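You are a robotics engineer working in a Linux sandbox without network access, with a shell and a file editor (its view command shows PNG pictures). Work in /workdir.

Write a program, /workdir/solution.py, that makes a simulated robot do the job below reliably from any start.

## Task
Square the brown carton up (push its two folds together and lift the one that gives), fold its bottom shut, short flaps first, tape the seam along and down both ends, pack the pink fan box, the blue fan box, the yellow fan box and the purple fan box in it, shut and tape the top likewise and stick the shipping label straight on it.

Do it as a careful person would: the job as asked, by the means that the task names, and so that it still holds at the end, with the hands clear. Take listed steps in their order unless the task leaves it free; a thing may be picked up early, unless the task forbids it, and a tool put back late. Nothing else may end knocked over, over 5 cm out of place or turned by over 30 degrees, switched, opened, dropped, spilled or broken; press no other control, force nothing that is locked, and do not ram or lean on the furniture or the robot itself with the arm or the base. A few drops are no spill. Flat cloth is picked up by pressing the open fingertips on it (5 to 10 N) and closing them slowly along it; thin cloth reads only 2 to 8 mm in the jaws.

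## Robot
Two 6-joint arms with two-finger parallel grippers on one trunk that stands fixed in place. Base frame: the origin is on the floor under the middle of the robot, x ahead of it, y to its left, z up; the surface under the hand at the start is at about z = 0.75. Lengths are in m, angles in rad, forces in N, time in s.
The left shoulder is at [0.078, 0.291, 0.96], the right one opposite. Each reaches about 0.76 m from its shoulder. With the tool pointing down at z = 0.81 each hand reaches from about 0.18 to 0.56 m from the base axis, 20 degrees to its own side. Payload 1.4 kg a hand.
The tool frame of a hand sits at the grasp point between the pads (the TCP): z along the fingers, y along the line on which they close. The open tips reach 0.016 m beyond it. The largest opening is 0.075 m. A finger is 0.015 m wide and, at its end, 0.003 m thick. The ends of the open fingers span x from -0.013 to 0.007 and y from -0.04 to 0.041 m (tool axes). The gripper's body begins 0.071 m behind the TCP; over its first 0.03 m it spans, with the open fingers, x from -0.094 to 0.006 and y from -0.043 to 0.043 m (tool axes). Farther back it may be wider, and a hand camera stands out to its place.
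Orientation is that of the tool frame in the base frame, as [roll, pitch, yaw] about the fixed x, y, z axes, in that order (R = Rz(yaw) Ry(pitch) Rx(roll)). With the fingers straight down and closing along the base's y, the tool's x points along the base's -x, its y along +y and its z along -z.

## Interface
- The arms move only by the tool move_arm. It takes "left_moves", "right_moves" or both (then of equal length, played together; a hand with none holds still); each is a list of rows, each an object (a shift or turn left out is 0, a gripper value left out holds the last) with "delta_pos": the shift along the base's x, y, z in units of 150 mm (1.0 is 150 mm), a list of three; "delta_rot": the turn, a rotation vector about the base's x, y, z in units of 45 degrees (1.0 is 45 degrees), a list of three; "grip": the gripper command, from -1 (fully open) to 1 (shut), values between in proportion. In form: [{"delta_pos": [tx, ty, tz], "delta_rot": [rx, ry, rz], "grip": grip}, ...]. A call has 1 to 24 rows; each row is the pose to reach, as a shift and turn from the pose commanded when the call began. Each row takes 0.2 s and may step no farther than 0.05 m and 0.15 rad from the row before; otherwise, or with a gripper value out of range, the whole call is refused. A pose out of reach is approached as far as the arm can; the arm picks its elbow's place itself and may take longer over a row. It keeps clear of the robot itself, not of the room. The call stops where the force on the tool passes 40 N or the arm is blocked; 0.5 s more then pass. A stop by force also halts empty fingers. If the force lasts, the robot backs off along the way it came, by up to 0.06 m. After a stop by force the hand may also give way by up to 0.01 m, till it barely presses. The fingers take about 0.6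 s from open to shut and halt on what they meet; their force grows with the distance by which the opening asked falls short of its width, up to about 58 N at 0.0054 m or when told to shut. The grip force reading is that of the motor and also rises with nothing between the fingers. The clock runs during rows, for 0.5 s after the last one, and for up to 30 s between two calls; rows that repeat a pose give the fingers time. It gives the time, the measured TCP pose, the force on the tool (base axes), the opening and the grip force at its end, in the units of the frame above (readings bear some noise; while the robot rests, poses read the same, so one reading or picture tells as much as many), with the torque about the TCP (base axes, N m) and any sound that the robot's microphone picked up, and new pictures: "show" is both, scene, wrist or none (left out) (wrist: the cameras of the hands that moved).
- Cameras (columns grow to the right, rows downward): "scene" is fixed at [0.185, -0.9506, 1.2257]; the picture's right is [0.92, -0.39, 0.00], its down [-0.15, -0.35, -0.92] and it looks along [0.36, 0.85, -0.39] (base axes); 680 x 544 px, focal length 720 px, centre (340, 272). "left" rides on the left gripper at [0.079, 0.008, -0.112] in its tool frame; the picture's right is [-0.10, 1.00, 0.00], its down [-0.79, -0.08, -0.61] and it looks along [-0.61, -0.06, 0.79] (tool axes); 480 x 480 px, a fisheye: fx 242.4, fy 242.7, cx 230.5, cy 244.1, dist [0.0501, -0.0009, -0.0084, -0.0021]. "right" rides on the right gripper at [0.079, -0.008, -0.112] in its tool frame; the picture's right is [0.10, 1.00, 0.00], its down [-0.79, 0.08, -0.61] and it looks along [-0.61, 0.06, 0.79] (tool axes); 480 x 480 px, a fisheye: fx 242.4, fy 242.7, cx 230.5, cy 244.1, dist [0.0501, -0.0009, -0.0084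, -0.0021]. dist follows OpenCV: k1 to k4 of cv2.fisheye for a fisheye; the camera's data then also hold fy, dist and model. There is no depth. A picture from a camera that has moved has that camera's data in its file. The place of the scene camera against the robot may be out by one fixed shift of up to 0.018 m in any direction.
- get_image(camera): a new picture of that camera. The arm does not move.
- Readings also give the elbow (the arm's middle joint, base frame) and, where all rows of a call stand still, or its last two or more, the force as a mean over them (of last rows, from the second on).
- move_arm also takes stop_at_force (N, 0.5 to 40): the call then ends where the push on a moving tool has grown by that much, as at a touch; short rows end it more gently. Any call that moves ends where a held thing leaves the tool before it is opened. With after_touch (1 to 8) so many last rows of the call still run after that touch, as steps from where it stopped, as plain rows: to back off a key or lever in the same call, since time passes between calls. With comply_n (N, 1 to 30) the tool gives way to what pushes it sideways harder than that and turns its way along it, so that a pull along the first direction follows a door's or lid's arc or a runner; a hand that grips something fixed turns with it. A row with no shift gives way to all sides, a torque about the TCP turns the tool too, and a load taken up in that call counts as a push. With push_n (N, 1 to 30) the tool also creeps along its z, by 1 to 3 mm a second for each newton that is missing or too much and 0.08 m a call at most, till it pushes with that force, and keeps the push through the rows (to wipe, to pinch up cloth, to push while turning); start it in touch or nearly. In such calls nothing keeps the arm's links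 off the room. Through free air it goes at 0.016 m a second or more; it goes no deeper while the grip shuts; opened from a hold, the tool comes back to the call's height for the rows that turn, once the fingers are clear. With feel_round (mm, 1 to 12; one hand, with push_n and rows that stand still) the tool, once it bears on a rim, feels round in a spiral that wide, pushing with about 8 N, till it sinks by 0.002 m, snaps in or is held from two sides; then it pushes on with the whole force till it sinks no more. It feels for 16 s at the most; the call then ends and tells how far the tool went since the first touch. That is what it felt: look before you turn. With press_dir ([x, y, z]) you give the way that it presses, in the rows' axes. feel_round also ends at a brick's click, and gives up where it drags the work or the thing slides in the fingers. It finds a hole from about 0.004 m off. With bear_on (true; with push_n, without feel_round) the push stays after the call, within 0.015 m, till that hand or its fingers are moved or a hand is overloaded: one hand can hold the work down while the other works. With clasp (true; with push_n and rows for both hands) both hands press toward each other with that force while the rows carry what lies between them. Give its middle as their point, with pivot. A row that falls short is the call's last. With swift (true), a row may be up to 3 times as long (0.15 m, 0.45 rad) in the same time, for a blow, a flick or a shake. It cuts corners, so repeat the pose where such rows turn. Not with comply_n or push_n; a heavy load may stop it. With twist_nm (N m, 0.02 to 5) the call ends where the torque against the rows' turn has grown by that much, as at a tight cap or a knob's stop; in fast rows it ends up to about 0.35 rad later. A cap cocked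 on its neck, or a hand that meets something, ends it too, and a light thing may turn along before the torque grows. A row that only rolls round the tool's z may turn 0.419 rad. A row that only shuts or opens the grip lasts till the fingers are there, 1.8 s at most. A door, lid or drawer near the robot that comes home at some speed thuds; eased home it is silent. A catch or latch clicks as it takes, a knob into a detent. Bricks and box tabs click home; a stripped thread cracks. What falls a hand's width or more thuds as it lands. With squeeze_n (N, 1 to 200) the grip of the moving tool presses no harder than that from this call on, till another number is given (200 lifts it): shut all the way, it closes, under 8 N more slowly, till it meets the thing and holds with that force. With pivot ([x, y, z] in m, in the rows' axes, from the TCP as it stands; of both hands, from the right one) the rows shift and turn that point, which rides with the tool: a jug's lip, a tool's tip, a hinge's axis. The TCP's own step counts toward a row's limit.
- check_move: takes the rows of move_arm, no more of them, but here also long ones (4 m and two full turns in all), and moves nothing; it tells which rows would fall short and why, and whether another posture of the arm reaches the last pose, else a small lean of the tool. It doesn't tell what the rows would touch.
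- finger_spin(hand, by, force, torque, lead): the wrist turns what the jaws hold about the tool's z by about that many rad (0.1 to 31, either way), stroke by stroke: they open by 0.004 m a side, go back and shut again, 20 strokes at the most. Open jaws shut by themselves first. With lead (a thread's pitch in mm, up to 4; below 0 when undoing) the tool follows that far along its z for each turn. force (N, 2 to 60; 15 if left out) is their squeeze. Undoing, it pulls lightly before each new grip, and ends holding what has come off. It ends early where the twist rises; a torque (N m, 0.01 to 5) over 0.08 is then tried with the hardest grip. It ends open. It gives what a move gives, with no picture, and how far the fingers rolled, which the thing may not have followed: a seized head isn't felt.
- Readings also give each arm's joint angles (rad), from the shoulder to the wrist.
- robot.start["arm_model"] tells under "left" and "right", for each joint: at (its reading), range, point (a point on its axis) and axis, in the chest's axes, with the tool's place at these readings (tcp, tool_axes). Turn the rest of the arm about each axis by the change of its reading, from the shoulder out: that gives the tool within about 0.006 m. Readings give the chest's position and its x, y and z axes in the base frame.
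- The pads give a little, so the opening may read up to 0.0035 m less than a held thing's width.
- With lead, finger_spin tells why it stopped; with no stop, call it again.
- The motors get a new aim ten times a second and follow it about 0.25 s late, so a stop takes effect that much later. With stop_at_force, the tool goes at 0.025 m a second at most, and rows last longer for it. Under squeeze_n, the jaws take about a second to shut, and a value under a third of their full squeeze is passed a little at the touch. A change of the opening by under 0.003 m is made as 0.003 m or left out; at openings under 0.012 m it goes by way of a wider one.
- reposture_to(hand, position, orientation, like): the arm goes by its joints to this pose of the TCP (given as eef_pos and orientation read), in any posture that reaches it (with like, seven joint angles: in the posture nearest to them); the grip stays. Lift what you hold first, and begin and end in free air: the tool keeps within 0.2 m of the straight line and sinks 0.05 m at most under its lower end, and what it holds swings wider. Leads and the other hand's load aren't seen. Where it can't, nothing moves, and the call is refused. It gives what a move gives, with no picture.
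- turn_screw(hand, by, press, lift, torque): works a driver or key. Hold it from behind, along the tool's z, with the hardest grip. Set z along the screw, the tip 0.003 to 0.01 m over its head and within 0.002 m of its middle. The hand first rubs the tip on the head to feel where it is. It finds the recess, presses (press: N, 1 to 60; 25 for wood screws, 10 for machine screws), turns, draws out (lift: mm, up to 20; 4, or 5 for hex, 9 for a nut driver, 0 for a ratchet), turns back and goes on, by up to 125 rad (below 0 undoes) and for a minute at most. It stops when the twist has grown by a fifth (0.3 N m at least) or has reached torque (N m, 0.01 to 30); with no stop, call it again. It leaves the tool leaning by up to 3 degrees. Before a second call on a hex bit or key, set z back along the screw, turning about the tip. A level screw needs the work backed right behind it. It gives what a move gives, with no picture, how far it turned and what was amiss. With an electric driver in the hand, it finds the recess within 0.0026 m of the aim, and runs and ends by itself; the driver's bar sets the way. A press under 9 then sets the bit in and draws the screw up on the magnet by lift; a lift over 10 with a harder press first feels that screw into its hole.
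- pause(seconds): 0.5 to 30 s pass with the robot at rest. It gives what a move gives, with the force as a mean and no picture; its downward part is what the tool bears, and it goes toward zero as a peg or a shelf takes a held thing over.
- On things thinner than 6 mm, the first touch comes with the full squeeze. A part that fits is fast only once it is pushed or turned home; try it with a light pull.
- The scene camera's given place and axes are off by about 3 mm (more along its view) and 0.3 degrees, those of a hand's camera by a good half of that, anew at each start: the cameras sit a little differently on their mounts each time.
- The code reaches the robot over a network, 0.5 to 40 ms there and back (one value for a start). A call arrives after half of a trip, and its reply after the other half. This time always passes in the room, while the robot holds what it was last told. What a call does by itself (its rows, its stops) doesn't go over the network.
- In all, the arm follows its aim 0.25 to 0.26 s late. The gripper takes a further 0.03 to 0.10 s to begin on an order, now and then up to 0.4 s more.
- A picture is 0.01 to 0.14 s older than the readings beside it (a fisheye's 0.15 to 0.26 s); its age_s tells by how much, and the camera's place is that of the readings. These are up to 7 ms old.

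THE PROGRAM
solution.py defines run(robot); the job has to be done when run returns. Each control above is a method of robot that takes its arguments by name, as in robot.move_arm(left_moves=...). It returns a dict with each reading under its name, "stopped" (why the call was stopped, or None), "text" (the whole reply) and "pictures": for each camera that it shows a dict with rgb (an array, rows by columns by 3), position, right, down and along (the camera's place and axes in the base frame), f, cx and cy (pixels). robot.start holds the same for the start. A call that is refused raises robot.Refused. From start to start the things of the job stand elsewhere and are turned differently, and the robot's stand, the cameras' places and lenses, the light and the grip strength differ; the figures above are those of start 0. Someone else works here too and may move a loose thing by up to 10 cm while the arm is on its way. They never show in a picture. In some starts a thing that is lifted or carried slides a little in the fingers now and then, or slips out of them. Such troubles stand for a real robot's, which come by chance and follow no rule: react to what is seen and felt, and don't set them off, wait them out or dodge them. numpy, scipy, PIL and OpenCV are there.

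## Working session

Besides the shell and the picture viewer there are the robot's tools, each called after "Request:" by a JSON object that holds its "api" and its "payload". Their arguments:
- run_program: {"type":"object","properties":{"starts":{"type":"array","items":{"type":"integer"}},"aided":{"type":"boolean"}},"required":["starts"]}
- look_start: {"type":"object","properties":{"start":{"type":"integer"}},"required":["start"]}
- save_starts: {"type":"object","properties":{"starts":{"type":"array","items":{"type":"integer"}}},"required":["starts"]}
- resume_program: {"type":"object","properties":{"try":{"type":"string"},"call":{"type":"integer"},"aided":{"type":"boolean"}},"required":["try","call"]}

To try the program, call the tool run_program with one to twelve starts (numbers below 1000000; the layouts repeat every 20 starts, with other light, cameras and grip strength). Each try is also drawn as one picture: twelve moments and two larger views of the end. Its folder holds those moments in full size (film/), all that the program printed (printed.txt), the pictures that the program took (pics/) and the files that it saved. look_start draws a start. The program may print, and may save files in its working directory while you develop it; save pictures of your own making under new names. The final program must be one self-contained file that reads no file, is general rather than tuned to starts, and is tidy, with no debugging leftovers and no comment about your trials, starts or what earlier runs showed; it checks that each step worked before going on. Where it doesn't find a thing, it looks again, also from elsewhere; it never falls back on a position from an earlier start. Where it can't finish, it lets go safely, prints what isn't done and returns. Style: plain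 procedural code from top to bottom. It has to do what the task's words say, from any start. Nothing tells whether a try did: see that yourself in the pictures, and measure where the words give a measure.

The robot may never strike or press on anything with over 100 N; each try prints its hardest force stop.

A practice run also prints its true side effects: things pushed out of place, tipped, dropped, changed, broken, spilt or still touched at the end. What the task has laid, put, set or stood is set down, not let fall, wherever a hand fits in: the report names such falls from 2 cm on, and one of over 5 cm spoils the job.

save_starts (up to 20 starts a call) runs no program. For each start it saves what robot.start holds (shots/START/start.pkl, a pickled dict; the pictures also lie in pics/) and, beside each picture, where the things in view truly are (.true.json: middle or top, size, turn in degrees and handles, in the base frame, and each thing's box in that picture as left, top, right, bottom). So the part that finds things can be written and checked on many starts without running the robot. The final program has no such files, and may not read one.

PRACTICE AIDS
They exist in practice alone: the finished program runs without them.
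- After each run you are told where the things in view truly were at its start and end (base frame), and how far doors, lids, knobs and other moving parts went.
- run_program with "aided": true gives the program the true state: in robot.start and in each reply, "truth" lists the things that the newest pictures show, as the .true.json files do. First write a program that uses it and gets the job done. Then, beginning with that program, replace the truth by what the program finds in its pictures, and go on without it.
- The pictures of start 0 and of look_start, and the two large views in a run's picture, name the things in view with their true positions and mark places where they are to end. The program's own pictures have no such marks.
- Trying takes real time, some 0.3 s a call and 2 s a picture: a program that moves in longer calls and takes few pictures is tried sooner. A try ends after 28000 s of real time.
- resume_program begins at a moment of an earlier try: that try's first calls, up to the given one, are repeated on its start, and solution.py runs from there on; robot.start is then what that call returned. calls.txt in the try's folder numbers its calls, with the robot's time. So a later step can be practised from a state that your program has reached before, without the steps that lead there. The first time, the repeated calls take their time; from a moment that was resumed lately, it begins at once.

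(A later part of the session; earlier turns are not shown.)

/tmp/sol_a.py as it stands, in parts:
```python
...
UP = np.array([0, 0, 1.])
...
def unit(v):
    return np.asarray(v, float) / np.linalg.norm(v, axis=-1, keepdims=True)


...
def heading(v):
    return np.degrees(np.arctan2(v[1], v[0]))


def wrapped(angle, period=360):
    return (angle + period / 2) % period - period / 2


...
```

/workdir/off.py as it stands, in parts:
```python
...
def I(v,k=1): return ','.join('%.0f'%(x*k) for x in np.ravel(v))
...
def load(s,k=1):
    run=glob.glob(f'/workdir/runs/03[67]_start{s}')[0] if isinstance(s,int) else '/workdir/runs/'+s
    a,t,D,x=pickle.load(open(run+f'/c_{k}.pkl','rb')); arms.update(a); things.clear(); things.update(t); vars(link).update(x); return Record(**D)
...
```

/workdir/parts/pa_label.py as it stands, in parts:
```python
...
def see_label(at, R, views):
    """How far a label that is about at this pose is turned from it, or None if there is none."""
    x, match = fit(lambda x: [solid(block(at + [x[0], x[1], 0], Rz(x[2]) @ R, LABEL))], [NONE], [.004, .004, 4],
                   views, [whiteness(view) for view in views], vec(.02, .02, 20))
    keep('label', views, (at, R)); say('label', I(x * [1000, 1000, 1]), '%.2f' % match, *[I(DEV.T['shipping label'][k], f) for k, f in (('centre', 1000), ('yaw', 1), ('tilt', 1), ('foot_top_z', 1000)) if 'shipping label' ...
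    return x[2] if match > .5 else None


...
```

```bash
cd /workdir; cat parts/p4_things.py parts/dev.py
```

```text
# ---------------------------------------------------------------- the things on the table

REST = {'left': (50, -25, 125, 45, 0, 0), 'right': (-35, -25, 125, 45, 0, 0)}
TOUR = {'left': [(35, 35, 95, 80, -40, -30), (15, 35, 90, 55, -60, -80), (45, 50, 55, 15, -70, 35),
                 (-60, 60, 60, -40, 35, -60), (-45, 45, 55, 70, 35, 90), (-60, -35, 110, 60, 10, 55),
                 (-35, -20, 100, 75, 20, -90), (0, -30, 150, 45, -60, -105), (45, 0, 160, -40, -75, 95)],
        'right': [(60, -20, 110, 75, -25, 105), (35, -20, 110, 75, -20, -90), (60, 5, 125, 30, -50, -105),
                  (55, 30, 95, 75, -45, -40), (60, 50, 50, 35, -65, 95), (-15, 40, 70, 75, 50, -105),
                  (-40, -5, 105, 65, 20, 0), (-40, 10, 130, 55, 60, 75), (-45, 10, 150, -75, 20, -40)]}
BOXES = ('pink', 'blue', 'yellow', 'purple')
FLAT = vec(.272, .416, .011)
LABEL = vec(.114, .076, 0)
ROLL_AT, HANDLE_AT, HANDLE = vec(-.105, .059, 0), vec(-.235, .034, 0), vec(.13, .022, .034)
ROLL = .053
GUN_HEIGHT = TABLE + .029
GUN_COLOURS = ('red', 'orange')
AROUND_BOX, AROUND_HANDLE = .072, .05


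def obstacles(*but):
    return [b for name, thing in things.items() if name not in but for b in thing.blocks]


def rest(*hands):
    for hand in hands:
        travel(hand, hand_at(hand, np.radians(REST[hand]))[:2])


def box_at(x, y, angle, z=TABLE + BOX[2] / 2):
    return Record(at=vec(x, y, z), place=vec(x, y, angle), R=Rz(angle), blocks=[block([x, y, z], Rz(angle), BOX)])


def gun_at(at, R):
    """The gun's origin is the middle of its roller; its x runs from the handle to there, its y toward the roll."""
    parts = ((ROLL_AT, [.1, .1, .058]), ([-.03, .01, 0], [.085, .05, .058]), (HANDLE_AT, HANDLE))
    return Record(at=at, R=R, place=vec(*(at + R @ HANDLE_AT)[:2], heading(R[:, 0])),
                  blocks=[block(at + R @ centre, R, size) for centre, size in parts])


def gun_lying(x, y, angle):
    """The gun on its side, with the middle of its handle at x, y."""
    return gun_at(vec(x, y, GUN_HEIGHT) - Rz(angle) @ HANDLE_AT, Rz(angle))


def gun_bodies(gun):
    tail = block(gun.at + gun.R @ [-.055, -.004, 0], gun.R @ Rz(-10), [.11, .003, .048])
    return [solid(gun.blocks[2]), solid(tail), drum(gun.at + gun.R @ ROLL_AT, gun.R, ROLL, .05)]


def label_at(x, y, angle):
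    """The label on its feeder; its x points away from the end that hangs over."""
    at, R = vec(x, y, TABLE + FEEDER[2]), Rz(angle)
    return Record(at=at, R=R, place=vec(x, y, angle),
                  blocks=[block(at + R @ [.027, 0, -FEEDER[2] / 2], R, FEEDER), block(at, R, LABEL)])


def flat_at(x, y, angle):
    angle = wrapped(angle, 180)
    return Record(at=vec(x, y, TABLE), place=vec(x, y, angle), R=Rz(angle),
                  blocks=[block([x, y, TABLE + .0065], Rz(angle), FLAT)])


def leaflet_block(foot, middle, angle=0, width=.44):
    R = Rz(angle) @ Ry(30)
    return block(vec(foot, middle, TABLE) + R @ [.1, 0, .153], R, [.2, width, .306])


def box_evidence(view, colour):
    """Print and glare on a box hardly count against it."""
    image = cv2.morphologyEx(evidence(view, [colour]), cv2.MORPH_CLOSE, np.ones((5, 5)))
    return np.where(view.rgb.max(-1) > 230, np.maximum(image, -.3), image)


def find_box(colour, views, known):
    images = [box_evidence(view, colour) for view in views]
    z = things[colour].at[2] if known else TABLE + BOX[2] / 2
    start = spot_from_above(views, images, BOX[:2], z + .01, known)
    x, match = fit(lambda x: [solid(box_at(*x, z).blocks[0])], [start] + known, [.006, .006, 6], views, images)
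    return box_at(*x, z), match


def find_flat(views, known):
    images = [evidence(view, ['brown']) for view in views]
    start = spot_from_above(views, images, FLAT[:2], TABLE + FLAT_TOP, known)
    x, match = fit(lambda x: [solid(block(flat_at(*x).at + Rz(x[2]) @ (FLAT * [u, v, 0] + .0065 * UP), Rz(x[2]), FLAT / [2, 3, 1]))
                              for u, v in product((-.25, .25), (-1 / 3, 0, 1 / 3))], [start] + known, [.004, .004, 2],
                   views, images)
    return flat_at(*x), match


def find_gun(views, known):
    images = [evidence(view, GUN_COLOURS) for view in views]
    roll = np.r_[spot_from_above(views, images, (.08, .08), GUN_HEIGHT + .02, known)[:2], 0]
    start = max((vec(*(roll + Rz(angle) @ (HANDLE_AT - ROLL_AT))[:2], angle) for angle in range(-180, 180, 8)),
                key=lambda x: covered(views, images, gun_bodies(gun_lying(*x))))
    x, match = fit(lambda x: gun_bodies(gun_lying(*x)), [start] + known, [.006, .006, 4], views, images)
    return gun_lying(*x), match


def whiteness(view):
    """1 where a pixel is much lighter than the table, -1 where it is not, and 0 on the leaflet."""
    light = np.log(cv2.GaussianBlur(view.rgb.min(-1).astype(np.float32), (0, 0), .7) + 3)
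    light = cv2.morphologyEx(light, cv2.MORPH_CLOSE, np.ones((5, 5))) - arms[view.hand].light
    score = np.clip((light - .25) * 5, -1, 1)
    score = np.where(hidden(view), np.maximum(score, 0), score)
    return np.float32(score * (1 - silhouette(view, [solid(things['leaflet'].blocks[0])])))


def find_label(views, known):
    images = [whiteness(view) for view in views]
    start = spot_from_above(views, images, LABEL[:2], TABLE + FEEDER[2], known)
    x, match = fit(lambda x: [solid(label_at(*x).blocks[1])], [start] + known, [.004, .004, 4], views, images)
    return label_at(*x), match


def find_leaflet(spots):
    """The leaning board with the instructions, from the many spots on its print."""
    spots = spots[(abs(spots - [.8, .05, .92]) < [.3, .4, .08]).all(1)]
    foot = spots[:, 0] - (spots[:, 2] - TABLE) * np.tan(np.radians(30))
    on = abs(foot - np.median(foot)) < .025
    slope, base = np.polyfit(spots[on, 1], foot[on], 1)
    middle = np.percentile(spots[on, 1], [2, 98]).mean() - .005
    return Record(blocks=[leaflet_block(base + slope * middle - .003, middle, -np.degrees(slope))])


def find_table(views):
    """The table's near and left edges: beyond them lies the green floor. The next work place is at its right end."""
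    xs, ys = np.arange(.16, .56, .005), np.arange(-.5, .5, .005)
    grid = np.stack(np.meshgrid(xs, ys, [TABLE], indexing='ij'), -1)[:, :, 0]
    votes, floor = [], np.float32(TINTS['floor'])
    for view in views:
        tint = cv2.blur(tint_of(view.rgb) - arms[view.hand].grey, (3, 3))
        share = tint @ floor / (floor @ floor)
        lit = np.log(view.rgb.min(-1) + 3.) > arms[view.hand].light - .6
        score = np.where(lit | (np.linalg.norm(tint, axis=-1) > .3), 1, 0) - 2. * (abs(share - 1.1) < .6) * (abs(tint @ [.54, -.84]) < .12)
        votes.append(sampled(view, np.float32(score * ~hidden(view)), grid))
    plan = np.sum(votes, 0) / (np.abs(votes).sum(0) + .5) - .2
    total = plan[::-1].cumsum(0)[::-1].cumsum(1)
    near, left = np.unravel_index(total.argmax(), total.shape)
    corner, next_place = vec(xs[near], ys[left], TABLE), (([.1, -1.19, 0], [.3, .4, .03]), ([.585, -1.18, 0], [.7, .4, .3]))
    return Record(near=corner[0], left=corner[1], blocks=[block(corner + at, np.eye(3), size) for at, size in next_place])


def survey():
    """Looks all over the table with both hands, calibrates the arms and finds the things."""
    things['unknown'] = Record(blocks=[block([.6, 0, .79], np.eye(3), [.9, 1.3, .1]), leaflet_block(.54, 0, width=1.2),
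                                       block([.6, -.9, TABLE], np.eye(3), [1, .6, .3])])
    rest(*HANDS)
    views = []
    for hand in HANDS:
        for angles in TOUR[hand]:
            travel(hand, hand_at(hand, np.radians(angles))[:2])
            views += snap(hand)
        rest(hand)
    spots = calibrate(views)
    level(spots, views)
    keep('survey', views, spots)  # dev
    take_stock(views, spots)


def take_stock(views, spots):
    learn_grey(views)
    things.clear()
    things.update(leaflet=find_leaflet(spots), table=find_table(views))
    sought = BOXES + ('carton', 'gun', 'label')
    for _ in attempts('find everything'):
        found = {name: find(name, views, []) for name in sought}
        things.update({name: thing for name, (thing, _) in found.items()})
        sought = [name for name, (_, sure) in found.items() if not sure]
        if not sought:
            break
        views += look_around(surroundings(things[sought[0]]), 65, views[-2:])[2:]
    link.gun_home = things['gun']
    rest(*HANDS)


def surroundings(thing):
    return thing.blocks[0][0] + CORNERS * [.1, .1, 0]


def find(name, views, known):
    """Where a thing lies on the table, and whether the views show it beyond doubt."""
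    if name in BOXES:
        thing, match = find_box(name, views, known)
    else:
        thing, match = {'carton': find_flat, 'gun': find_gun, 'label': find_label}[name](views, known)
    thing.match = match  # dev
    return thing, match > (.25 if name in BOXES else .5)


def find_again(name, hand):
    """Finds a thing anew: from where the hand is, or else from elsewhere."""
    views, before = snap(hand), things[name]
    for _ in attempts('find the ' + name + ' box' * (name in BOXES), 5):
        thing, sure = find(name, views, [before.place])
        keep(name, views); say('again', name, len(views), '%.2f' % thing.match, I((thing.place - before.place) * [1000, 1000, 1]))  # dev
        if sure and (len(views) > 1 or np.linalg.norm(thing.at - before.at) < .015):
            things[name] = thing
            return thing
        views += look(hand, surroundings(before), views, 65)


def find_loose_things():
    for name in BOXES + ('gun',):
        if name in things:
            find_again(name, 'left' if things[name].at[1] > 0 else 'right')


# ---------------------------------------------------------------- picking up and setting down

def load_of(grasp, balls, weight, centre, width):
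    """A thing as the hand bears it, from the hand's pose in the thing's own axes."""
    p, R = grasp
    return Record(grasp=grasp, balls=np.c_[(balls[:, :3] - p) @ R, balls[:, 3]], weight=weight, centre=(centre - p) @ R,
                  point=-p @ R, width=width)


def holding(load, at, R):
    """The pose of a hand whose load has this pose."""
    return at + R @ load.grasp[0], R @ load.grasp[1]


def grasp_option(hand, load, spots, blocks, opening):
    """Gripping a thing, or letting it go, at each of these spots."""
    poses = [holding(load, spot.at + height * UP, spot.R) for spot in spots for height in (.07, 0)]
    return option(hand, poses, blocks, opening, grip=load, spots=spots)


def fetch(name, choice, goal):
    """Picks a thing up and takes the hand to a goal. That fails where the thing has been moved, or slips."""
    before, hand, load = things[name], choice.hand, choice.grip
    travel(hand, choice.poses[0], opening=choice.opening)
    settle(hand)
    thing = find_again(name, hand)
    if name in BOXES:
        thing = box_at(*thing.at[:2], before.place[2] + wrapped(thing.place[2] - before.place[2], 180))
    above = holding(load, thing.at + .07 * UP, thing.R)
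    if stride(above, arms[hand].goal, .02) > 1:
        return False
    move(**{hand: above})
    move(.008, **{hand: holding(load, thing.at, thing.R)})
    settle(hand)
    say('pick', name, I(pose(hand)[0] - arms[hand].goal[0], 1000), I(felt(hand)), I(choice.room, 1000))  # dev
    if behind(hand) < .007:
        set_jaws(squeeze=25 if name in BOXES else 200, **{hand: 0})
    if not holds(hand, load):
        set_jaws(**{hand: choice.opening})
        move(.02, **{hand: above})
        return False
    arms[hand].load, arms[hand].taken = load, Record(name=name, spot=thing, grip=load, opening=choice.opening)
    del things[name]
    move(.012, **{hand: above})
    return bring(hand, goal)


def bring(hand, goal):
    if arms[hand].load:
        travel(hand, goal, step=.025)
        settle(hand)
    return still_holds(hand)


def still_holds(hand):
    """Tells whether a hand has kept what it took, and if not, finds where that has fallen."""
    if arms[hand].load:
        return True
    (p, R), name = pose(hand), arms[hand].taken.name
    things[name], arms[hand].taken = (box_at if name in BOXES else gun_lying)(*p[:2], heading(R[:, 0])), None
    move(.02, **{hand: (vec(*p[:2], max(p[2], TABLE + .08)), R)})
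    find_again(name, hand)
    return False


def release(hand, spot, opening):
    things[arms[hand].taken.name] = spot
    arms[hand].load = arms[hand].taken = None
    set_jaws(**{hand: opening})


def set_down(hand, spot):
    """Lowers a thing that hangs over a spot on the table, and lets it go."""
    taken = arms[hand].taken
    move(.008, **{hand: holding(taken.grip, spot.at - .003 * UP, spot.R)})
    say('down', taken.name, I(spot.place * [1000, 1000, 1]), I(pose(hand)[0] - arms[hand].goal[0], 1000), I(felt(hand)))  # dev
    if still_holds(hand):
        arms[hand].load = None
        move(**{hand: pose(hand)})
        release(hand, spot, taken.opening)
        move(.02, **{hand: holding(taken.grip, spot.at + .07 * UP, spot.R)})
        find_again(taken.name, hand)


def put_back(hand):
    """Sets what a hand holds down where it was picked up."""
    taken = arms[hand].taken
    if bring(hand, holding(taken.grip, taken.spot.at + .07 * UP, taken.spot.R)):
        set_down(hand, taken.spot)


def gap_of(some, others):
    """The gap between two sets of blocks."""
    return min(gap_to_blocks(np.pad(np.vstack([solid(shape) for shape in a]), [(0, 0), (0, 1)]), b)
               for a, b in ((some, others), (others, some)))


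def room_for(thing, blocks):
    """The gap between a thing on the table and these blocks or the table's edges."""
    table, (x, y, _) = things['table'], thing.blocks[0][0]
    edge = min(x - table.near - .04, table.left - .025 - y)
    return min(edge, gap_of(thing.blocks, blocks)) if edge > 0 else edge


def opened():
    return hasattr(things.get('carton'), 'plates')


def reserved():
    """The room that the work on the carton takes and, while it lies flat, that of the hands at its folds."""
    carton, (x, y, yaw) = things['carton'], link.work
    zones = [block([x, y, TABLE], Rz(yaw + turn), [.23, .32, .2]) for turn in (0, 20)]
    if not opened():
        zones.append(block(carton.at, carton.R, [.07, FLAT[1] + .12, .2]))
    return zones


def relocate(name, choice):
    if fetch(name, choice, choice.poses[2]):
        set_down(choice.hand, choice.spots[1])
import pickle, os, traceback, time, copy
np.set_printoptions(precision=3, suppress=True, linewidth=200)
DEV = Record(calls=0, log=[], T={}, gauge=np.zeros(3), step='', kept=0)
def I(v, k=1): return ','.join('%.0f' % (x * k) for x in np.ravel(v))
def say(*a):
    with open('dev.txt', 'a') as f: print('#%d' % DEV.calls, *a, file=f)
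def variant(): return int(os.getcwd().split('start')[-1].split('_')[0]) // 20
class Spy:
    def __init__(s, r): s.r = r; s.start = r.start; s.Refused = r.Refused
    def __getattr__(s, n):
        def f(**k):
            r = getattr(s.r, n)(**k); DEV.calls += 1
            for t in r.get('truth', []) or []: DEV.T[t['name'].replace('brown carton ', '')] = dict(t, call=DEV.calls)
            DEV.log.append({a: b for a, b in r.items() if a != 'pictures'} | {'call': DEV.calls, 'step': DEV.step})
            if r.get('stopped'): say('STOP', r['stopped'][:150])
            if r.get('heard'): say('heard', r['heard'])
            for l in r.get('text', '').split('\n'):
                if 'out of reach' in l or 'leant' in l: say('!!', l[:12], l[-90:])
            return r
        return f
def keep(tag, views, extra=None):
    V = [Record(**{k: cv2.imencode('.png', x)[1] if k == 'rgb' else x for k, x in vars(v).items() if k not in ('colour', 'share', 'trust', 'hidden')}) for v in views]
    pickle.dump(dict(views=V, arms=arms, things=things, T=DEV.T, gauge=DEV.gauge, extra=extra, call=DEV.calls), open('k%04d_%s.pkl' % (DEV.calls, tag), 'wb'))
def true_carton(T=None):
    T = T or DEV.T
    if not all(n in T for n in ('left wall', 'right wall', 'back wall')): return None
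    l, r = np.array(T['left wall']['centre']), np.array(T['right wall']['centre']); y = unit(l - r)
    ax = -np.array(T['left wall']['axis']); x = unit(ax - y * (ax @ y))
    return (l + r) / 2 + DEV.gauge, np.column_stack([x, y, np.cross(x, y)])
def note(*tag):
    c = true_carton(); T = DEV.T
    say(*tag, *(('C', I(c[0], 1000), 'y%.0f/%.0f up%.0f' % (heading(c[1][:, 1]) - 90, np.degrees(np.arcsin(c[1][2, 1])), np.degrees(np.arccos(np.clip(c[1][2, 0], -1, 1)))), '' if T['left wall']['call'] == T['right wall']['call'] == DEV.calls else 'old') if c else ()),
        ' '.join('%s%.0f' % (''.join(w[0] for w in n.split()[:2]), t['now']) for n, t in sorted(T.items()) if 'now' in t and abs(t['now']) > 3.5 and ('flap' in n or n == 'left wall')),
        'F', I(link.reply['left_force']), I(link.reply['right_force']))
def where(e): return ' '.join('%s:%d' % (f.name, f.lineno) for f in traceback.extract_tb(e.__traceback__)[1:] if f.name not in ('succeeds', 'carry_out', 'attempts', 'best_of'))
def load_pose(hand):
    (p, R), grasp = pose(hand), arms[hand].load.grasp
    return p - R @ grasp[1].T @ grasp[0], R @ grasp[1].T
def run(robot):
    connect(Spy(robot)); names = [s[1].__name__ for s in STEPS]
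    if RESUME:
        a, t, d, extra = pickle.load(open(f'/workdir/runs/{RESUME}/c_{FIRST}.pkl', 'rb')); arms.update(a); things.update(t); vars(DEV).update(d); DEV.log = []; vars(link).update(extra)
        for h in HANDS:
            vars(arms[h]).setdefault('taken', None); link.gun_home = link.gun_home or things['gun']
            if behind(h) > .007: say('REPLAY OFF', h, I(behind(h), 1000)); arms[h].goal[2].any() or resync(h)
    try:
        for k in range(FIRST, min(LAST + 1, len(STEPS)) + 1):
            pickle.dump((arms, things, {**vars(DEV), 'log': []}, {a: b for a, b in vars(link).items() if a not in ('robot', 'reply')}), open(f'c_{k}.pkl', 'wb'))
            if k > min(LAST, len(STEPS) - 1): break
            DEV.step = names[k]; say('==', k, names[k], 't=%.0f' % link.reply['t'])
            if not carry_out(STEPS[k][1]) and names[k] != 'put_gun_back': say('FAIL'); break
        say('END t=%.0f' % link.reply['t'])
    except Exception as e:
        say('FAIL', type(e).__name__, e, where(e))
    pickle.dump(DEV.log, open('log.pkl', 'wb'))
def lag(*tag): note(*tag, *['d' + I(things['carton'].R.T @ (pose(h)[0] - arms[h].goal[0]), 1000) for h in HANDS])
def true_gun():
    t = DEV.T.get('red tape gun')
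    if not t or t['call'] != DEV.calls or not arms['right'].load: return ''
    at, R = load_pose('right')
    return 'h' + I(R.T @ (np.array(t['handles'][0]) + DEV.gauge - at) - HANDLE_AT, 1000)
```

```bash
cd /workdir; cat parts/p6_clasp.py; cat tl.sh g.sh f.sh scan.sh; cat ed.py; cat e1.py
```

```text
# ---------------------------------------------------------------- carrying the carton between both hands

CLASP = 7.


def carried(carton, side, roll, swing, place):
    """Poses of the carton while it is lifted, rolled about one wall's normal, swung about the vertical and set down."""
    way = []
    for share in (0, .25, .5, .75, 1):
        R = Rz(swing * share) @ carton.R @ turned(OUTWARD[side] * np.radians(roll * share))
        way.append(on_table(carton, *(carton.at[:2] + (place - carton.at[:2]) * share), R))
    height = max(max(step.at[2] for step in way) + .02, way[0].at[2] + .05, way[-1].at[2] + .05)
    return [(way[0].at, way[0].R)] + [(vec(*step.at[:2], height), step.R) for step in way] + [(way[-1].at, way[-1].R)]


def clasp_options(hand, carton, side, offset, way, blocks, spread):
    """Fingertips on a wall: spread ones steer the carton, shut ones are a pivot."""
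    own = carton_at(NONE, np.eye(3), 90, carton.upper, carton.lower)
    middle, facing, half = own.plates[side]
    opening = WIDEST if spread else .002
    at, R = [np.array(column) for column in zip(*(way[:1] + way + way[-1:]))]
    tips = at + R @ (middle + offset) + R @ facing[:, 0] * np.r_[.03, [.005] * len(way), .03][:, None]
    if spread:
        frames = R @ facing
        holds = [(spin, tilt, 0) for spin, tilt in product(range(0, 360, 15), (-40, -34, -27, -15, 0, 15, 27, 34, 40))
                 if (abs(offset @ facing) + abs(Rx(spin)[:, 1]) * .04 < half - .008)[1:].all()]
    else:
        frames = np.array([Rz(heading(normal)) for normal in R @ facing[:, 0]])
        holds = list(product(range(-60, 61, 30), (-55, -40), (-90, -45, 0, 45, 90)))
    axes = frames @ np.array([Rx(spin) @ Ry(tilt - 90) @ Rz(twist) for spin, tilt, twist in holds])[:, None]
    for n in np.flatnonzero(joints_for(hand, tips, axes)[1].min(1) > .08):
        limp = spread and max(carton.upper + carton.lower) < 45
        slippery = np.interp(abs(holds[n][1]), [27, 34, 40], [0, .003, .02]) if spread else .008 * (holds[n][1] < -45)
        choice = option(hand, list(zip(tips, axes[n])), blocks, opening, side=side,
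                        bonus=-.015 * abs(sin(holds[n][0])) * limp - slippery - np.linalg.norm(offset) / 10)
        choice.hold = holds[n], I(offset, 1000)  # dev
        if choice.room > 0:
            near = np.concatenate([(choice.balls[..., :3] - at[:, None]) @ R, choice.balls[..., 3:]], -1)
            if gap_to_blocks(near[:, ~FINGERTIPS], own.plates).min() > .004:
                yield choice


def clasp_plans(carton, side, roll, swing, place):
    way, blocks = carried(carton, side, roll, swing, place), obstacles('carton')
    sides = dict(zip(HANDS, (side, (side + 2) % 4)))
    room = min(gap_of(carton_at(*step, 90, carton.upper, carton.lower).plates, blocks + FIXED) for step in way[2:])
    plans = []
    for hand, along, through in product(HANDS, (0, -.035, .035), (0, -.02, .02)) if room > 0 else ():
        offset = OUTWARD[side - 1] * along + UP * through
        steering = list(clasp_options(hand, carton, sides[hand], offset, way, blocks, True))
        pivots = list(clasp_options(OTHER[hand], carton, sides[OTHER[hand]], offset, way, blocks, False)) if steering else []
        plans += pairings(*(steering, pivots)[::SIDE[hand]], most=12)
    for plan in plans:
        plan.way, plan.room = way, min(plan.room, room)
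    return plans


def carry_carton(plan):
    """Clasps the carton by two walls and takes it along a way. Tells whether it stayed between the hands."""
    hands = (plan.left, plan.right)
    width = np.linalg.norm(plan.left.poses[1][0] - plan.right.poses[1][0])

    def go(numbers, force, sink=0., step=.01):
        move(step, **{c.hand: [(*shifted(c.poses[n], -sink * UP), -force * plan.way[n - 1][1] @ OUTWARD[c.side])
                               for n in numbers] for c in hands})
        note(list(numbers), force, I(span() - width, 1000), *[I(pose(h)[0] - arms[h].goal[0], 1000) for h in HANDS])  # dev
        return abs(span() - width) < .018

    say('clasp', I(plan.room, 1000), plan.left.hold, plan.right.hold, plan.left.opening)  # dev
    for choice in hands:
        travel(choice.hand, choice.poses[0], opening=choice.opening)
    settle(*HANDS)
    go([1], .5)
    held = go([1], CLASP) and go([2], CLASP)
    if held:
        held = go(range(3, 7), CLASP, step=.02)
        go([7], CLASP * held, .002)
        update_carton(at=plan.way[-1][0], R=plan.way[-1][1])
        move(.01, **{c.hand: [pose(c.hand), c.poses[8]] for c in hands})
    else:
        move(.01, **{c.hand: c.poses[0] for c in hands})
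    return held


def turn_carton(sides, roll, yaws):
    """Rolls the carton about a wall's normal onto the work place, with the first of these yaws that leaves the arms room."""
    carton, plans = things['carton'], []
    for shift, yaw, side in product(((0, 0), (0, .04), (.03, .04), (-.03, .04), (.02, .08)), yaws, sides):
        swing = wrapped(yaw + 90 * side - heading(carton.R @ OUTWARD[side]))
        plans += clasp_plans(carton, side, roll, swing, link.work[:2] + shift)
        if any(plan.room > .008 and plan.bonus > -.017 for plan in plans):
            break
    say('turn', yaw, shift)  # dev
    plan = best_of(plans, 'turn the carton')
    carry_carton(plan)
    at, R = plan.way[-1]
    see_carton(shears=True, others=[carton, on_table(carton, *at[:2], R @ turned(OUTWARD[plan.left.side] * np.radians(-roll)))])
    carton = things['carton']
    if carton.R[2, 2] < -.9:
        update_carton(R=carton.R @ Rx(180), shear=180 - carton.shear, upper=carton.lower, lower=carton.upper)


def stand_up():
    for _ in attempts('stand the carton up'):
        if things['carton'].R[2, 2] > .9:
            return
        turn_carton([LEFT], 90, (link.work[2], 20, 0))


def to_work(slack=3):
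    """Brings the upright carton to where it is worked on, unless it stands about right."""
    for tries in attempts('bring the carton into place', 5):
        carton = things['carton']
        if max(np.linalg.norm(carton.at[:2] - link.work[:2]) / .006, abs(carton.angle - link.work[2])) < slack + tries ** 2 / 2:
            return
        turn_carton([LEFT, FAR], 0, link.work[2] + vec(1, 4, 8, 14)[:max(2, 4 - tries)])


def top_height():
    """Feels how high the carton is in its middle, down to a little under its rim."""
    carton = things['carton']
    probes = [option('right', [(vec(*carton.at[:2], TABLE + z), Rz(yaw) @ Ry(-lean) @ DOWN) for z in (.21, .15)],
                     obstacles('carton')) for yaw, lean in product((0, 30), (10, 20))]
    rest('left')
    above, below = best_of(probes, 'feel into the carton').poses
    travel('right', above, opening=.002)
    settle('right')
    move(.01, right=below)
    height = pose('right')[0][2] - TABLE
    say('top', I(height, 1000), I(felt('right')))  # dev
    move(right=above)
    return height


def flip():
    """Rolls the carton over in two steps. Its outline hardly shows which side is open, so a finger makes sure."""
    for _ in attempts('turn the carton over', 10):
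        carton = things['carton']
        if carton.lower[FAR] > 45:
            if top_height() < .163:
                to_work()
                return
            update_carton(upper=carton.lower, lower=carton.upper)
            see_carton(shears=True)
        turn_carton([FAR], 90, (50, 60, 70, 40))
#!/bin/bash
for d in runs/$1*; do echo -n "${d: -3}: "; grep -h "^#[0-9]* \(tape\|lean\|TROUB\|STOP\|== 12\)" $d/dev.txt | cut -d' ' -f2- | sed 's/^lean \([0-9]*\) \([0-9-]*\).*/\n  \1>\2/; s/tape \(.\)[a-z]* /\1/; s/STOP stopped in row \([0-9]*\) (\(.\)[^:]*: the \(....\).*/STOP\1\2-\3/; s/TROUBLE \(.\{16\}\).* \([a-z_]*:[0-9]*\) \([a-z_]*:[0-9]*\)$/T:\1 \2/; s/== 12.*/TOP/' | tr '\n' ' ' ; echo; done
#!/bin/bash
# g.sh RUNNUMBER: events and ends of all starts
for d in /workdir/runs/$1_start*; do echo "--- ${d##*/}"; awk '/ == /{s=$4} /STOP|!!|TROUBLE|FAIL|END|thud|REPLAY/{print s, $0}' $d/dev.txt | sed -E 's/; the commanded pose.*//; s/stopped in row [0-9]+ //; s/!! the [a-z]+ [a-z]+ the/!!/; s/ best_of:[0-9]+//' | cut -c1-170 | tail -${2:-8}; done
#!/bin/bash
# f.sh RUN PATTERN [ENDPATTERN]: condensed log
cat /workdir/runs/$1/dev.txt | grep -v "heard rip" | sed -E 's/ (bb|fb|lb)(9[01]|89)//g; s/ rb9.//; s/up18?[078]0? //; s/ lw8[78]//; s/ up[01] / /; s/ +/ /g' | if [ -z "$F" ]; then sed -E 's/ F [-0-9]+,[-0-9,]+ [-0-9]+,[-0-9,]+//'; else cat; fi | sed -n "/$2/,/${3:-ZZZZ}/p" | cut -c1-${W:-150}
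#!/bin/bash
export SOL=/tmp/sol_a.py OMP_NUM_THREADS=1 OPENBLAS_NUM_THREADS=1
python3 dry.py "$(cat mock.py)" $1 > /tmp/dry_$1.txt 2>&1
echo $1 $(grep -h "SQ\|work " /tmp/dry_$1.txt | cut -d' ' -f2-) drags $(grep -c drag /tmp/dry_$1.txt) clasps $(grep clasp /tmp/dry_$1.txt | cut -d' ' -f3) $(tail -2 /tmp/dry_$1.txt | sed 's/FAIL Stuck there is no//; s/:[0-9]*//g; s/best_of//'| cut -c1-130)
import glob
def _p(p): return glob.glob('/workdir/parts/'+p.replace('.py','')+'*.py')[0]
def sub(p,*pairs):
    s=open(_p(p)).read()
    for a,b in zip(pairs[::2],pairs[1::2]):
        assert a in s,a
        s=s.replace(a,b)
    open(_p(p),'w').write(s)
def cut(p,a,b,new):
    s=open(_p(p)).read()
    i=s.index(a); j=s.index(b,i) if b else len(s)
    open(_p(p),'w').write(s[:i]+new+s[j:])
from off import *
run=sys.argv[1]; L=pickle.load(open(f'runs/{run}/log.pkl','rb'))
for r in L:
    if r['call'] in map(int,sys.argv[2:]):
        print(r['call'],r['stopped'],r.get('heard'))
        for h in HANDS: print('  ',h,I(r[h+'_eef_pos'],1000),np.array(r[h+'_joint angles']),r[h+'_force'],r[h+'_moment'],r[h+'_gripper_width'])
```

```bash
cd /workdir; for s in 160 161 162 164 167 174 176; do echo "-- $s"; sed -n '/== 14/,$p' runs/072_start$s/dev.txt 2>/dev/null | cut -c1-200; done; ls runs/072_start160 | head -30
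```

```text
-- 160
#716 == 14 stick_label t=1494
#720 again label 1 0.82 1,-0,-1
#720 plan (30, -1) 20 20 433,-138,856 20
#733 label -6,-2,-3 0.95 437,-132,939 -140 22 921,956
#737 TROUBLE the controller broke the call off; the robot may have moved stick_label:2206 rest:882 travel:476 send:346 f:2306 call:67 _answer:53
#744 !! left hand ou 10 (row 10: the arm can't take that pose from this posture; short by 0.02 m and 0.087 rad)
#746 TROUBLE the controller broke the call off; the robot may have moved let_go:2262 rest:882 travel:476 send:346 f:2306 call:67 _answer:53
#748 !! right hand o : row 8 (row 8: joint 4 at its end (1 is at the shoulder); short by 0.027 m and 0.035 rad)
-- 161
#833 == 14 stick_label t=1651
#837 again label 1 0.88 1,2,1
#837 plan (45, -1) 15 25 406,-143,856 11
#851 label -4,-2,0 0.94 405,-136,937 -149 27 915,959
#855 TROUBLE the controller broke the call off; the robot may have moved stick_label:2206 rest:882 travel:476 send:346 f:2306 call:67 _answer:53
#862 !! left hand ou : row 9 (row 9: joint 4 at its end (1 is at the shoulder); short by 0.005 m and 0.017 rad)
#873 seen 372,-165,803 y32 s93 99,90,88,90 0.64 C 374,-162,802 y-147/0 up0  bb90 bt90 fb90 ft90 lb90 lt90 lw88 rb90 rt90 F -0,0,0 0,0,2
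#874 again gun 1 0.95 7,117,-53
#876 again gun 2 0.83 0,-0,-0
#880 again label 1 0.97 -176,212,-62
#882 again label 2 0.98 -181,212,-60
#882 TROUBLE there is no room to handle the label stick_label:2200 take_label:2180 label_plan:2164
#898 seen 372,-165,803 y32 s93 101,90,88,90 0.64 C 374,-162,802 y-147/0 up0  bb90 bt90 fb90 ft90 lb90 lt90 lw88 rb90 rt90 F 1,-0,-1 0,-0,-1
#899 again gun 1 0.95 -7,81,-36
#901 again gun 2 0.83 -0,-2,1
#905 again label 1 0.97 7,-16,2
#907 again label 2 0.84 15,-23,1
#907 TROUBLE there is no room to handle the label stick_label:2200 take_label:2180 label_plan:2164
#923 seen 372,-165,803 y32 s93 101,90,88,90 0.64 C 374,-162,802 y-147/0 up0  bb90 bt90 fb90 ft90 lb90 lt90 lw88 rb90 rt90 F -0,-0,-0 -0,-0,0
#924 again gun 1 0.94 -8,25,-12
#926 again gun 2 0.82 2,-0,0
#926 FAIL
#926 END t=1840
-- 162
#724 == 14 stick_label t=1480
#728 again label 1 0.88 2,2,0
#728 plan (45, -1) 25 25 406,-138,856 3
#743 label -0,-2,3 0.94 398,-136,937 -146 26 916,959
#768 label -1,4,-2 0.87 399,-139,855 -146 0 855,855
#768 labelled C 368,-164,802 y-144/0 up0  bb90 bt90 fb90 ft90 lb90 lt90 lw88 rb90 rt90 F -0,1,1 0,0,-1
#770 END t=1619
-- 164
#728 == 14 stick_label t=1504
#732 again label 1 0.88 -1,3,1
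#732 plan (15, -1) 20 20 373,-193,856 24
#745 label -5,-5,-0 0.97 376,-195,939 -138 22 921,957
#771 label -5,-1,0 0.93 377,-192,855 -138 0 855,855
#771 labelled C 412,-164,802 y-139/0 up0  bb90 bt90 fb90 ft90 lb90 lt90 lw88 rb90 rt90 F -1,1,-0 0,-0,-1
#773 END t=1638
-- 167
#668 == 14 stick_label t=1379
#672 again label 1 0.96 -2,3,1
#672 plan (30, -1) 5 20 432,-137,856 20
#689 label -2,-5,-2 0.95 424,-135,940 -140 22 922,957
#719 label -3,1,-0 0.95 424,-135,855 -140 0 855,855
#719 labelled C 397,-163,802 y-140/0 up0  bb90 bt90 fb90 ft90 lb90 lt90 lw88 rb90 rt90 F -2,1,-0 0,0,-0
#722 END t=1527
-- 174
#741 == 14 stick_label t=1496
#745 again label 1 0.84 -1,4,2
#745 plan (30, -1) 15 20 392,-192,856 20
#757 label 0,-0,-0 0.97 389,-186,940 -141 22 923,957
#783 label -1,1,-2 0.83 389,-188,855 -141 0 855,855
#783 labelled C 420,-162,802 y-140/0 up0  bb90 bt90 fb90 ft90 lb90 lt90 lw88 rb90 rt90 F -1,0,-1 0,0,0
#785 END t=1624
-- 176
#812 == 14 stick_label t=1691
#816 again label 1 0.96 -1,2,-0
#816 plan (-30, 1) 45 40 411,-143,856 20
#831 label -5,7,2 0.98 424,-148,927 33 39 893,960
#860 label -2,0,2 0.94 420,-144,855 33 0 855,855
#860 labelled C 388,-166,802 y-147/0 up0  bb90 bt90 fb90 ft90 lb90 lt90 lw88 rb90 rt90 F -0,0,-0 0,-0,-1
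#862 END t=1834
c_0.pkl
c_1.pkl
c_10.pkl
c_11.pkl
c_12.pkl
c_13.pkl
c_14.pkl
c_2.pkl
c_3.pkl
c_4.pkl
c_5.pkl
c_6.pkl
c_7.pkl
c_8.pkl
c_9.pkl
dev.txt
k0047_survey.pkl
k0053_pink.pkl
k0066_pink.pkl
k0101_carton.pkl
k0104_gun.pkl
k0118_gun.pkl
k0139_carton.pkl
k0160_carton.pkl
k0190_carton.pkl
k0223_carton.pkl
k0226_gun.pkl
k0237_inhand.pkl
k0272_gun.pkl
k0280_carton.pkl
```

```bash
cd /workdir; cat parts/p5_carton.py
```

```text
# ---------------------------------------------------------------- the carton: its shape, and finding it

HALF = vec(.087, .122, .05)
FLAP = .086
HINGE = (.051, .047, .051, .047)
FAR, LEFT, NEAR, RIGHT = range(4)
OVERBEND = 135
OUTWARD = [Rz(90 * side)[:, 0].round() for side in range(4)]


def carton_at(at, R, shear=90, upper=(0, 0, 0, 0), lower=(0, 0, 0, 0)):
    """The opened carton: y runs along its length, z through it. Flap angles count inward from straight."""
    shape = np.array([[sin(shear), -cos(shear), 0], [0, 1, 0]]) * HALF[:2, None]
    posts = np.array([(1, -1), (1, 1), (-1, 1), (-1, -1), (1, -1)]) @ shape
    walls, flaps = [], []
    for side, (a, b) in enumerate(zip(posts, posts[1:])):
        middle, width, facing = at + R @ (a + b) / 2, np.linalg.norm(b - a), R @ Rz(heading(b - a) - 90)
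        walls.append(block(middle, facing, [.004, width, 2 * HINGE[side]]))
        for end, angle in ((facing, upper[side]), (facing @ Rx(180), lower[side])):
            flaps.append(block(middle + end @ (HINGE[side] * UP + Ry(-angle)[:, 2] * FLAP / 2), end @ Ry(-angle),
                               [.004, width - .004, FLAP]))
    return Record(at=at, R=R, angle=heading(R[:, 1]) - 90, shear=shear, upper=list(upper), lower=list(lower),
                  plates=walls + flaps, blocks=walls + flaps)


def update_carton(**changes):
    known = {name: getattr(things['carton'], name) for name in ('at', 'R', 'shear', 'upper', 'lower')}
    things['carton'] = carton_at(**{**known, **changes})
    return things['carton']


def on_table(carton, x, y, R, **changes):
    """The carton with these axes, resting on the table at x, y."""
    state = {'shear': carton.shear, 'upper': carton.upper, 'lower': carton.lower, **changes}
    lowest = min(centre[2] - abs(axes[2]) @ half for centre, axes, half in carton_at(NONE, R, **state).plates)
    return carton_at(vec(x, y, TABLE - lowest), R, **state)


def find_carton(known, views, flaps=(), shears=False):
    """Fits the carton's place on the table, and if asked its shear and the angles of some upper flaps."""
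    flaps = list(flaps)
    leaflet = [solid(things['leaflet'].blocks[0])]
    images = [evidence(view, ['brown']) for view in views]
    images = [np.where(silhouette(view, leaflet) & (image < 0), 2 * image, image) for view, image in zip(views, images)]

    def model(x):
        upper = np.array(known.upper, float)
        upper[flaps] = x[4:]
        return on_table(known, x[0], x[1], Rz(x[2]) @ known.R, shear=x[3], upper=upper)

    start = [*known.at[:2], 0, known.shear] + [known.upper[side] for side in flaps]
    x, match = fit(lambda x: [plate(p) for p in model(x).plates], [start], [.012, .012, 6, 10 * shears] + [12] * len(flaps),
                   views, images, vec(.05, .05, 20, 20, *[20] * len(flaps)))
    return model(x), match


def carton_shows(flaps=(), shears=False, others=()):
    """Looks at the carton and notes how it stands. Gives the views if it is about as expected or like one of the others."""
    carton, views = things['carton'], []
    points = corners_of(block(carton.at, carton.R, [.18, .25, .2]))
    for _ in range(2):
        views = look_around(points, 60, look_around(points, 35, views))
        keep('carton', views, (flaps, shears))  # dev
        seen, match = find_carton(carton, views, flaps, shears)
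        for other in others if match < .85 else ():
            seen, match = max((seen, match), find_carton(other, views, flaps, shears), key=lambda found: found[1])
        note('seen', I(seen.at, 1000), 'y%.0f s%.0f' % (seen.angle, seen.shear), I(seen.upper), '%.2f' % match)  # dev
        if match > .6:
            things['carton'] = seen
            return views
    return []


def see_carton(**doubts):
    views = carton_shows(**doubts)
    if not views:
        raise Stuck('the carton does not stand as it should')
    return views


# ---------------------------------------------------------------- squaring up

def squaring_options(flat, hand, blocks):
    """Shut fingertips, leaning outward, at one of the two folds."""
    s = SIDE[hand]
    for x, lean, pitch in product((0, -.015, .015, -.03, .03), (30, 26), (15, 5, 25, 35)):
        R = flat.R @ Rx(-s * lean) @ Ry(-pitch) @ DOWN
        poses = [(flat.at + flat.R @ [x, s * (FLAT[1] / 2 + out), z], R) for out, z in ((.008, .05), (.008, 0), (-.01, 0))]
        if hand == 'right':
            poses += [raising_pose(poses[1][0] + flat.R @ [0, .18, 0], flat.R, R, angle) for angle in (45, 90, 135)]
        yield option(hand, poses, blocks, x=x, bonus=(lean - 30) / 1000 - abs(x) / 8 - abs(pitch - 15) / 3000)


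def raising_pose(hinge, C, R, angle):
    """The right fingertips while the wall that they lift stands at this angle; they slip under its edge on the way."""
    under = np.interp(angle, [25, 55], [0, .02])
    slope = max(angle, 60)
    return hinge + C @ [0, -.172 * cos(angle) + under * cos(slope), .172 * sin(angle) - under * sin(slope)], R


def span():
    return np.linalg.norm(pose('left')[0] - pose('right')[0])


def raise_fold(height):
    """Pushes the two folds together, with the right fingertips at this height, and lifts the fold that gives."""
    flat = things['carton']
    C = flat.R
    pairs = pairings(*[squaring_options(flat, hand, obstacles('carton')) for hand in HANDS])
    plan = best_of([pair for pair in pairs if abs(pair.left.x - pair.right.x) < .02], 'push the folds')
    for choice in (plan.left, plan.right):
        travel(choice.hand, choice.poses[0], opening=.002)
    settle(*HANDS)
    seen, match = find_flat(snap(*HANDS), [flat.place])
    say('hover', I((seen.place - flat.place) * [1000, 1000, 1]), '%.2f' % match)  # dev
    if match > .5 and np.linalg.norm(seen.at - flat.at) > .02:
        return False
    left, right = plan.left.poses[1], plan.right.poses[1]
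    move(.01, left=shifted(left, .01 * UP), right=shifted(right, .01 * UP))
    move(.002, left=shifted(left, -.005 * UP), right=shifted(right, -.005 * UP))
    ground = {hand: pose(hand)[0][2] - TABLE for hand in HANDS}
    note('touch', I(list(ground.values()), 1000), plan.left.x, plan.right.x, I(plan.room, 1000))  # dev
    if max(ground.values()) > .011:
        move(.01, left=plan.left.poses[0], right=plan.right.poses[0])
        return False
    left, right = shifted(left, ground['left'] * UP), shifted(right, (ground['right'] + height) * UP)
    for _ in range(4):
        move(.01, left=left, right=right)
        move(.004, left=shifted(left, C @ [0, -.012, 0]), right=shifted(right, C @ [0, .018, 0]))
        miss = right[0][2] - pose('right')[0][2]
        note('miss', I(miss, 1e4), I(span(), 1000))  # dev
        if abs(miss) < .001:
            break
        arms['right'].trim = arms['right'].trim + miss * UP
    left, right = [(pose(hand)[0], R) for hand, (_, R) in zip(HANDS, (left, right))]
    hinge = right[0] + C @ [0, .172, -.006]

    def push(angle, force):
        along = force * C @ unit([0, .244 + .172 * cos(angle), -.172 * sin(angle)])
        move(.01, left=(*left, along * [-1, -1, .3] - 2 * UP), right=(*raising_pose(hinge, C, right[1], angle), along))
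        note(angle, force, I(span(), 1000), I(C.T @ (pose('left')[0] - left[0]), 1000), I(C.T @ (pose('right')[0] - arms['right'].goal[0]), 1000))  # dev
        return np.linalg.norm(felt('right')) > force / 2

    gives = False
    if push(2, 5) and push(3, 10):
        width = span()
        for force in (12, 15, 18, 21):
            if not push(32, force):
                break
            gives = span() < width - .009
            if gives:
                break
    if gives:
        for angle, force in ((45, 6), (60, 2), (75, 1), (92, 0)):
            push(angle, force)
    else:
        push(32, 0)
    move(left=shifted(left, C @ [0, .02, 0] - .07 * left[1][:, 2]))
    move(left=shifted(arms['left'].goal, C @ [0, .1, .03]))
    if gives:
        move(.015, right=[raising_pose(hinge, C, right[1], angle) for angle in (105, 120, OVERBEND)])
        wait(10)
        note('over')  # dev
        move(.015, right=[raising_pose(hinge, C, right[1], angle) for angle in (120, 105, 90, 75)])
        note('back')  # dev
        things['carton'] = on_table(carton_at(NONE, C), *(hinge + C @ [-plan.right.x, .11, 0])[:2], C @ Ry(-90), shear=82)
    move(right=shifted(arms['right'].goal, C @ [0, -.05, .03]))
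    return gives


def square_up():
    for tries in attempts('square the carton'):
        flat = things['carton']
        if opened() or raise_fold((.005, .003, .007)[tries % 3]) and carton_shows(shears=True):
            return
        things['carton'] = find_flat(look_around(corners_of(flat.blocks[0]), 60), [flat.place])[0]
        find_loose_things()
        make_room()
```

```bash
cd /workdir; grep -l "broke the call" runs/*/dev.txt; grep -c labelled runs/0[5-7]*/dev.txt | grep -v ":0" | wc -l; cat > e6.py <<'E'
from off import *
import glob,os
for d in sorted(glob.glob('runs/0[5-7]*')):
    try: L=pickle.load(open(d+'/log.pkl','rb'))
    except Exception: continue
    L=[r for r in L if r['step']=='stick_label']
    T={}
    out=None
    for r in L:
        for t in r.get('truth') or []: T[t['name'].replace('brown carton ','')]=t
        l=T.get('shipping label')
        if l and 'left wall' in T and 'right wall' in T and l['centre'][2]<.87 and l['centre'][2]>.84:
            a,b=np.array(T['left wall']['centre']),np.array(T['right wall']['centre']); y=unit(a-b); x=np.cross(y,UP)
            c=np.array(l['centre'])-(a+b)/2
            s='#%d x%.0f y%.0f yaw%.0f z%s'%(r['call'],c@x*1000,c@y*1000,wrapped(l['yaw']-heading(y),90),I(l['foot_top_z'],1000))
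            if out is None: out=s
            last=s
    if out: print(d[5:],out,'|',last)
E
python3 e6.py
```

```text
runs/066_start118/dev.txt
runs/072_start160/dev.txt
runs/072_start161/dev.txt
20
065_start20 #681 x-44 y-4 yaw-1 z855,869 | #707 x-43 y-3 yaw-1 z855,855
065_start24 #699 x-36 y2 yaw-2 z855,870 | #725 x-36 y1 yaw-1 z855,855
065_start26 #673 x-41 y-2 yaw0 z855,868 | #702 x-41 y-3 yaw-0 z855,855
065_start29 #676 x-39 y-1 yaw1 z854,868 | #702 x-39 y-1 yaw1 z855,855
065_start32 #659 x39 y1 yaw0 z854,869 | #682 x40 y-1 yaw-1 z855,855
066_start102 #720 x-40 y-1 yaw-1 z855,873 | #746 x-40 y-2 yaw-1 z855,855
066_start105 #824 x43 y4 yaw-0 z855,870 | #851 x43 y2 yaw-0 z854,855
066_start107 #1098 x-40 y-4 yaw-1 z854,872 | #1126 x-41 y-5 yaw-1 z855,855
068_start128 #822 x-36 y-1 yaw-1 z855,868 | #850 x-35 y-2 yaw-1 z855,855
068_start130 #721 x47 y2 yaw-1 z855,870 | #747 x46 y1 yaw-0 z855,855
068_start133 #779 x-40 y1 yaw-0 z855,870 | #809 x-39 y0 yaw1 z855,855
068_start137 #862 x-43 y-3 yaw1 z855,871 | #893 x-43 y-4 yaw1 z855,855
068_start139 #728 x-42 y-0 yaw0 z855,871 | #755 x-42 y-2 yaw0 z855,855
069_start126 #728 x35 y-7 yaw-0 z855,877 | #755 x37 y-7 yaw-0 z855,855
072_start161 #853 x-38 y-0 yaw-2 z854,872 | #926 x-39 y-2 yaw-2 z854,856
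072_start162 #745 x-39 y-1 yaw-2 z855,873 | #770 x-40 y-3 yaw-2 z855,855
072_start164 #747 x45 y-0 yaw1 z855,871 | #773 x45 y-1 yaw1 z855,855
072_start167 #691 x-39 y-2 yaw-0 z855,869 | #722 x-39 y-4 yaw-0 z855,855
072_start174 #759 x41 y1 yaw-1 z855,871 | #785 x41 y0 yaw-1 z855,855
072_start176 #833 x-39 y-6 yaw0 z854,879 | #862 x-38 y-1 yaw0 z855,855
```

```bash
cd /workdir; grep -B6 -A6 "broke the call" runs/066_start118/dev.txt | cut -c1-200; python3 - <<'E'
import pickle
L=pickle.load(open('runs/072_start161/log.pkl','rb'))
for r in L:
    if 849<=r['call']<=864:
        l=[t for t in r.get('truth') or [] if 'label' in t['name']]
        print(r['call'],r['t'],r['stopped'],[(t['name'],t['centre'],t.get('foot_top_z')) for t in l if t['name']=='shipping label'], r['right_eef_pos'],r['left_eef_pos'])
E
sed -n 850,866p runs/072_start161/calls.txt | cut -c1-150
```

```text
#779 down gun 461,-519,29 -0,-1,8 1,-0,-3
#783 again gun 1 0.92 -8,0,1
#783 == 14 stick_label t=1526
#787 again label 1 0.84 -2,0,-0
#787 plan (15, -1) 35 20 452,-137,856 26
#804 label -4,-3,-0 0.96 452,-137,939 -138 21 922,956
#808 TROUBLE the controller broke the call off; the robot may have moved stick_label:2127 rest:868 travel:463 send:333 f:2225 call:67 _answer:53
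#815 !! left hand ou  8 (row 8: the arm can't take that pose from this posture; short by 0.029 m and 0.105 rad)
849 1693.5 None [('shipping label', [0.405, -0.136, 0.937], [0.915, 0.959])] [0.355, -0.107, 0.9589] [0.4533, 0.1326, 1.1311]
850 1695.2 None [('shipping label', [0.405, -0.136, 0.937], [0.915, 0.959])] [0.355, -0.1069, 0.9589] [0.3699, -0.0075, 1.1923]
851 1696.0 None [('shipping label', [0.405, -0.136, 0.937], [0.915, 0.959])] [0.355, -0.1069, 0.9589] [0.37, -0.0075, 1.1923]
852 1698.1 None [('shipping label', [0.407, -0.139, 0.878], [0.856, 0.901])] [0.3573, -0.1113, 0.9007] [0.37, -0.0075, 1.1924]
853 1700.5 None [('shipping label', [0.406, -0.142, 0.863], [0.854, 0.872])] [0.3542, -0.1084, 0.871] [0.3699, -0.0076, 1.1925]
854 1701.8 None [('shipping label', [0.406, -0.141, 0.86], [0.854, 0.866])] [0.3534, -0.1077, 0.8713] [0.3699, -0.0076, 1.1926]
855 1704.5 None [('shipping label', [0.406, -0.14, 0.855], [0.854, 0.856])] [0.3334, -0.0731, 0.8804] [0.3699, -0.0076, 1.1927]
856 1708.8 None [('shipping label', [0.406, -0.14, 0.855], [0.854, 0.856])] [0.3337, -0.0733, 0.8805] [0.457, 0.2931, 1.0665]
857 1709.7 None [('shipping label', [0.406, -0.14, 0.855], [0.854, 0.856])] [0.3337, -0.0733, 0.8805] [0.457, 0.2929, 1.0667]
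858 1712.2 None [('shipping label', [0.406, -0.14, 0.855], [0.854, 0.856])] [0.3337, -0.0733, 0.8805] [0.4504, 0.3123, 1.1454]
859 1712.9 None [('shipping label', [0.406, -0.14, 0.855], [0.854, 0.856])] [0.3337, -0.0733, 0.8805] [0.4504, 0.3123, 1.1455]
860 1713.8 None [('shipping label', [0.406, -0.14, 0.855], [0.854, 0.856])] [0.3334, -0.0732, 0.8802] [0.4504, 0.3123, 1.1455]
861 1716.8 None [('shipping label', [0.406, -0.14, 0.855], [0.854, 0.856])] [0.3142, -0.0711, 0.9624] [0.4504, 0.3123, 1.1456]
862 1719.2 None [('shipping label', [0.406, -0.14, 0.855], [0.854, 0.856])] [0.3143, -0.0711, 0.9625] [0.5422, 0.4917, 1.0476]
863 1720.7 None [('shipping label', [0.406, -0.14, 0.855], [0.854, 0.856])] [0.3143, -0.0711, 0.9625] [0.5412, 0.4912, 1.0439]
864 1723.7 None [('shipping label', [0.406, -0.14, 0.855], [0.854, 0.856])] [0.3142, -0.071, 0.9626] [0.2259, 0.5006, 0.9913]
850 1695.2 s move_arm
851 1696.0 s move_arm
852 1698.1 s move_arm
853 1700.5 s move_arm
854 1701.8 s move_arm
855 1704.5 s move_arm
856 1708.8 s move_arm
857 1709.7 s move_arm
858 1712.2 s move_arm
859 1712.9 s move_arm
860 1713.8 s move_arm
861 1716.8 s move_arm
862 1719.2 s move_arm
863 1720.7 s pause
864 1723.7 s move_arm
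865 1727.2 s move_arm
866 1731.7 s move_arm
```

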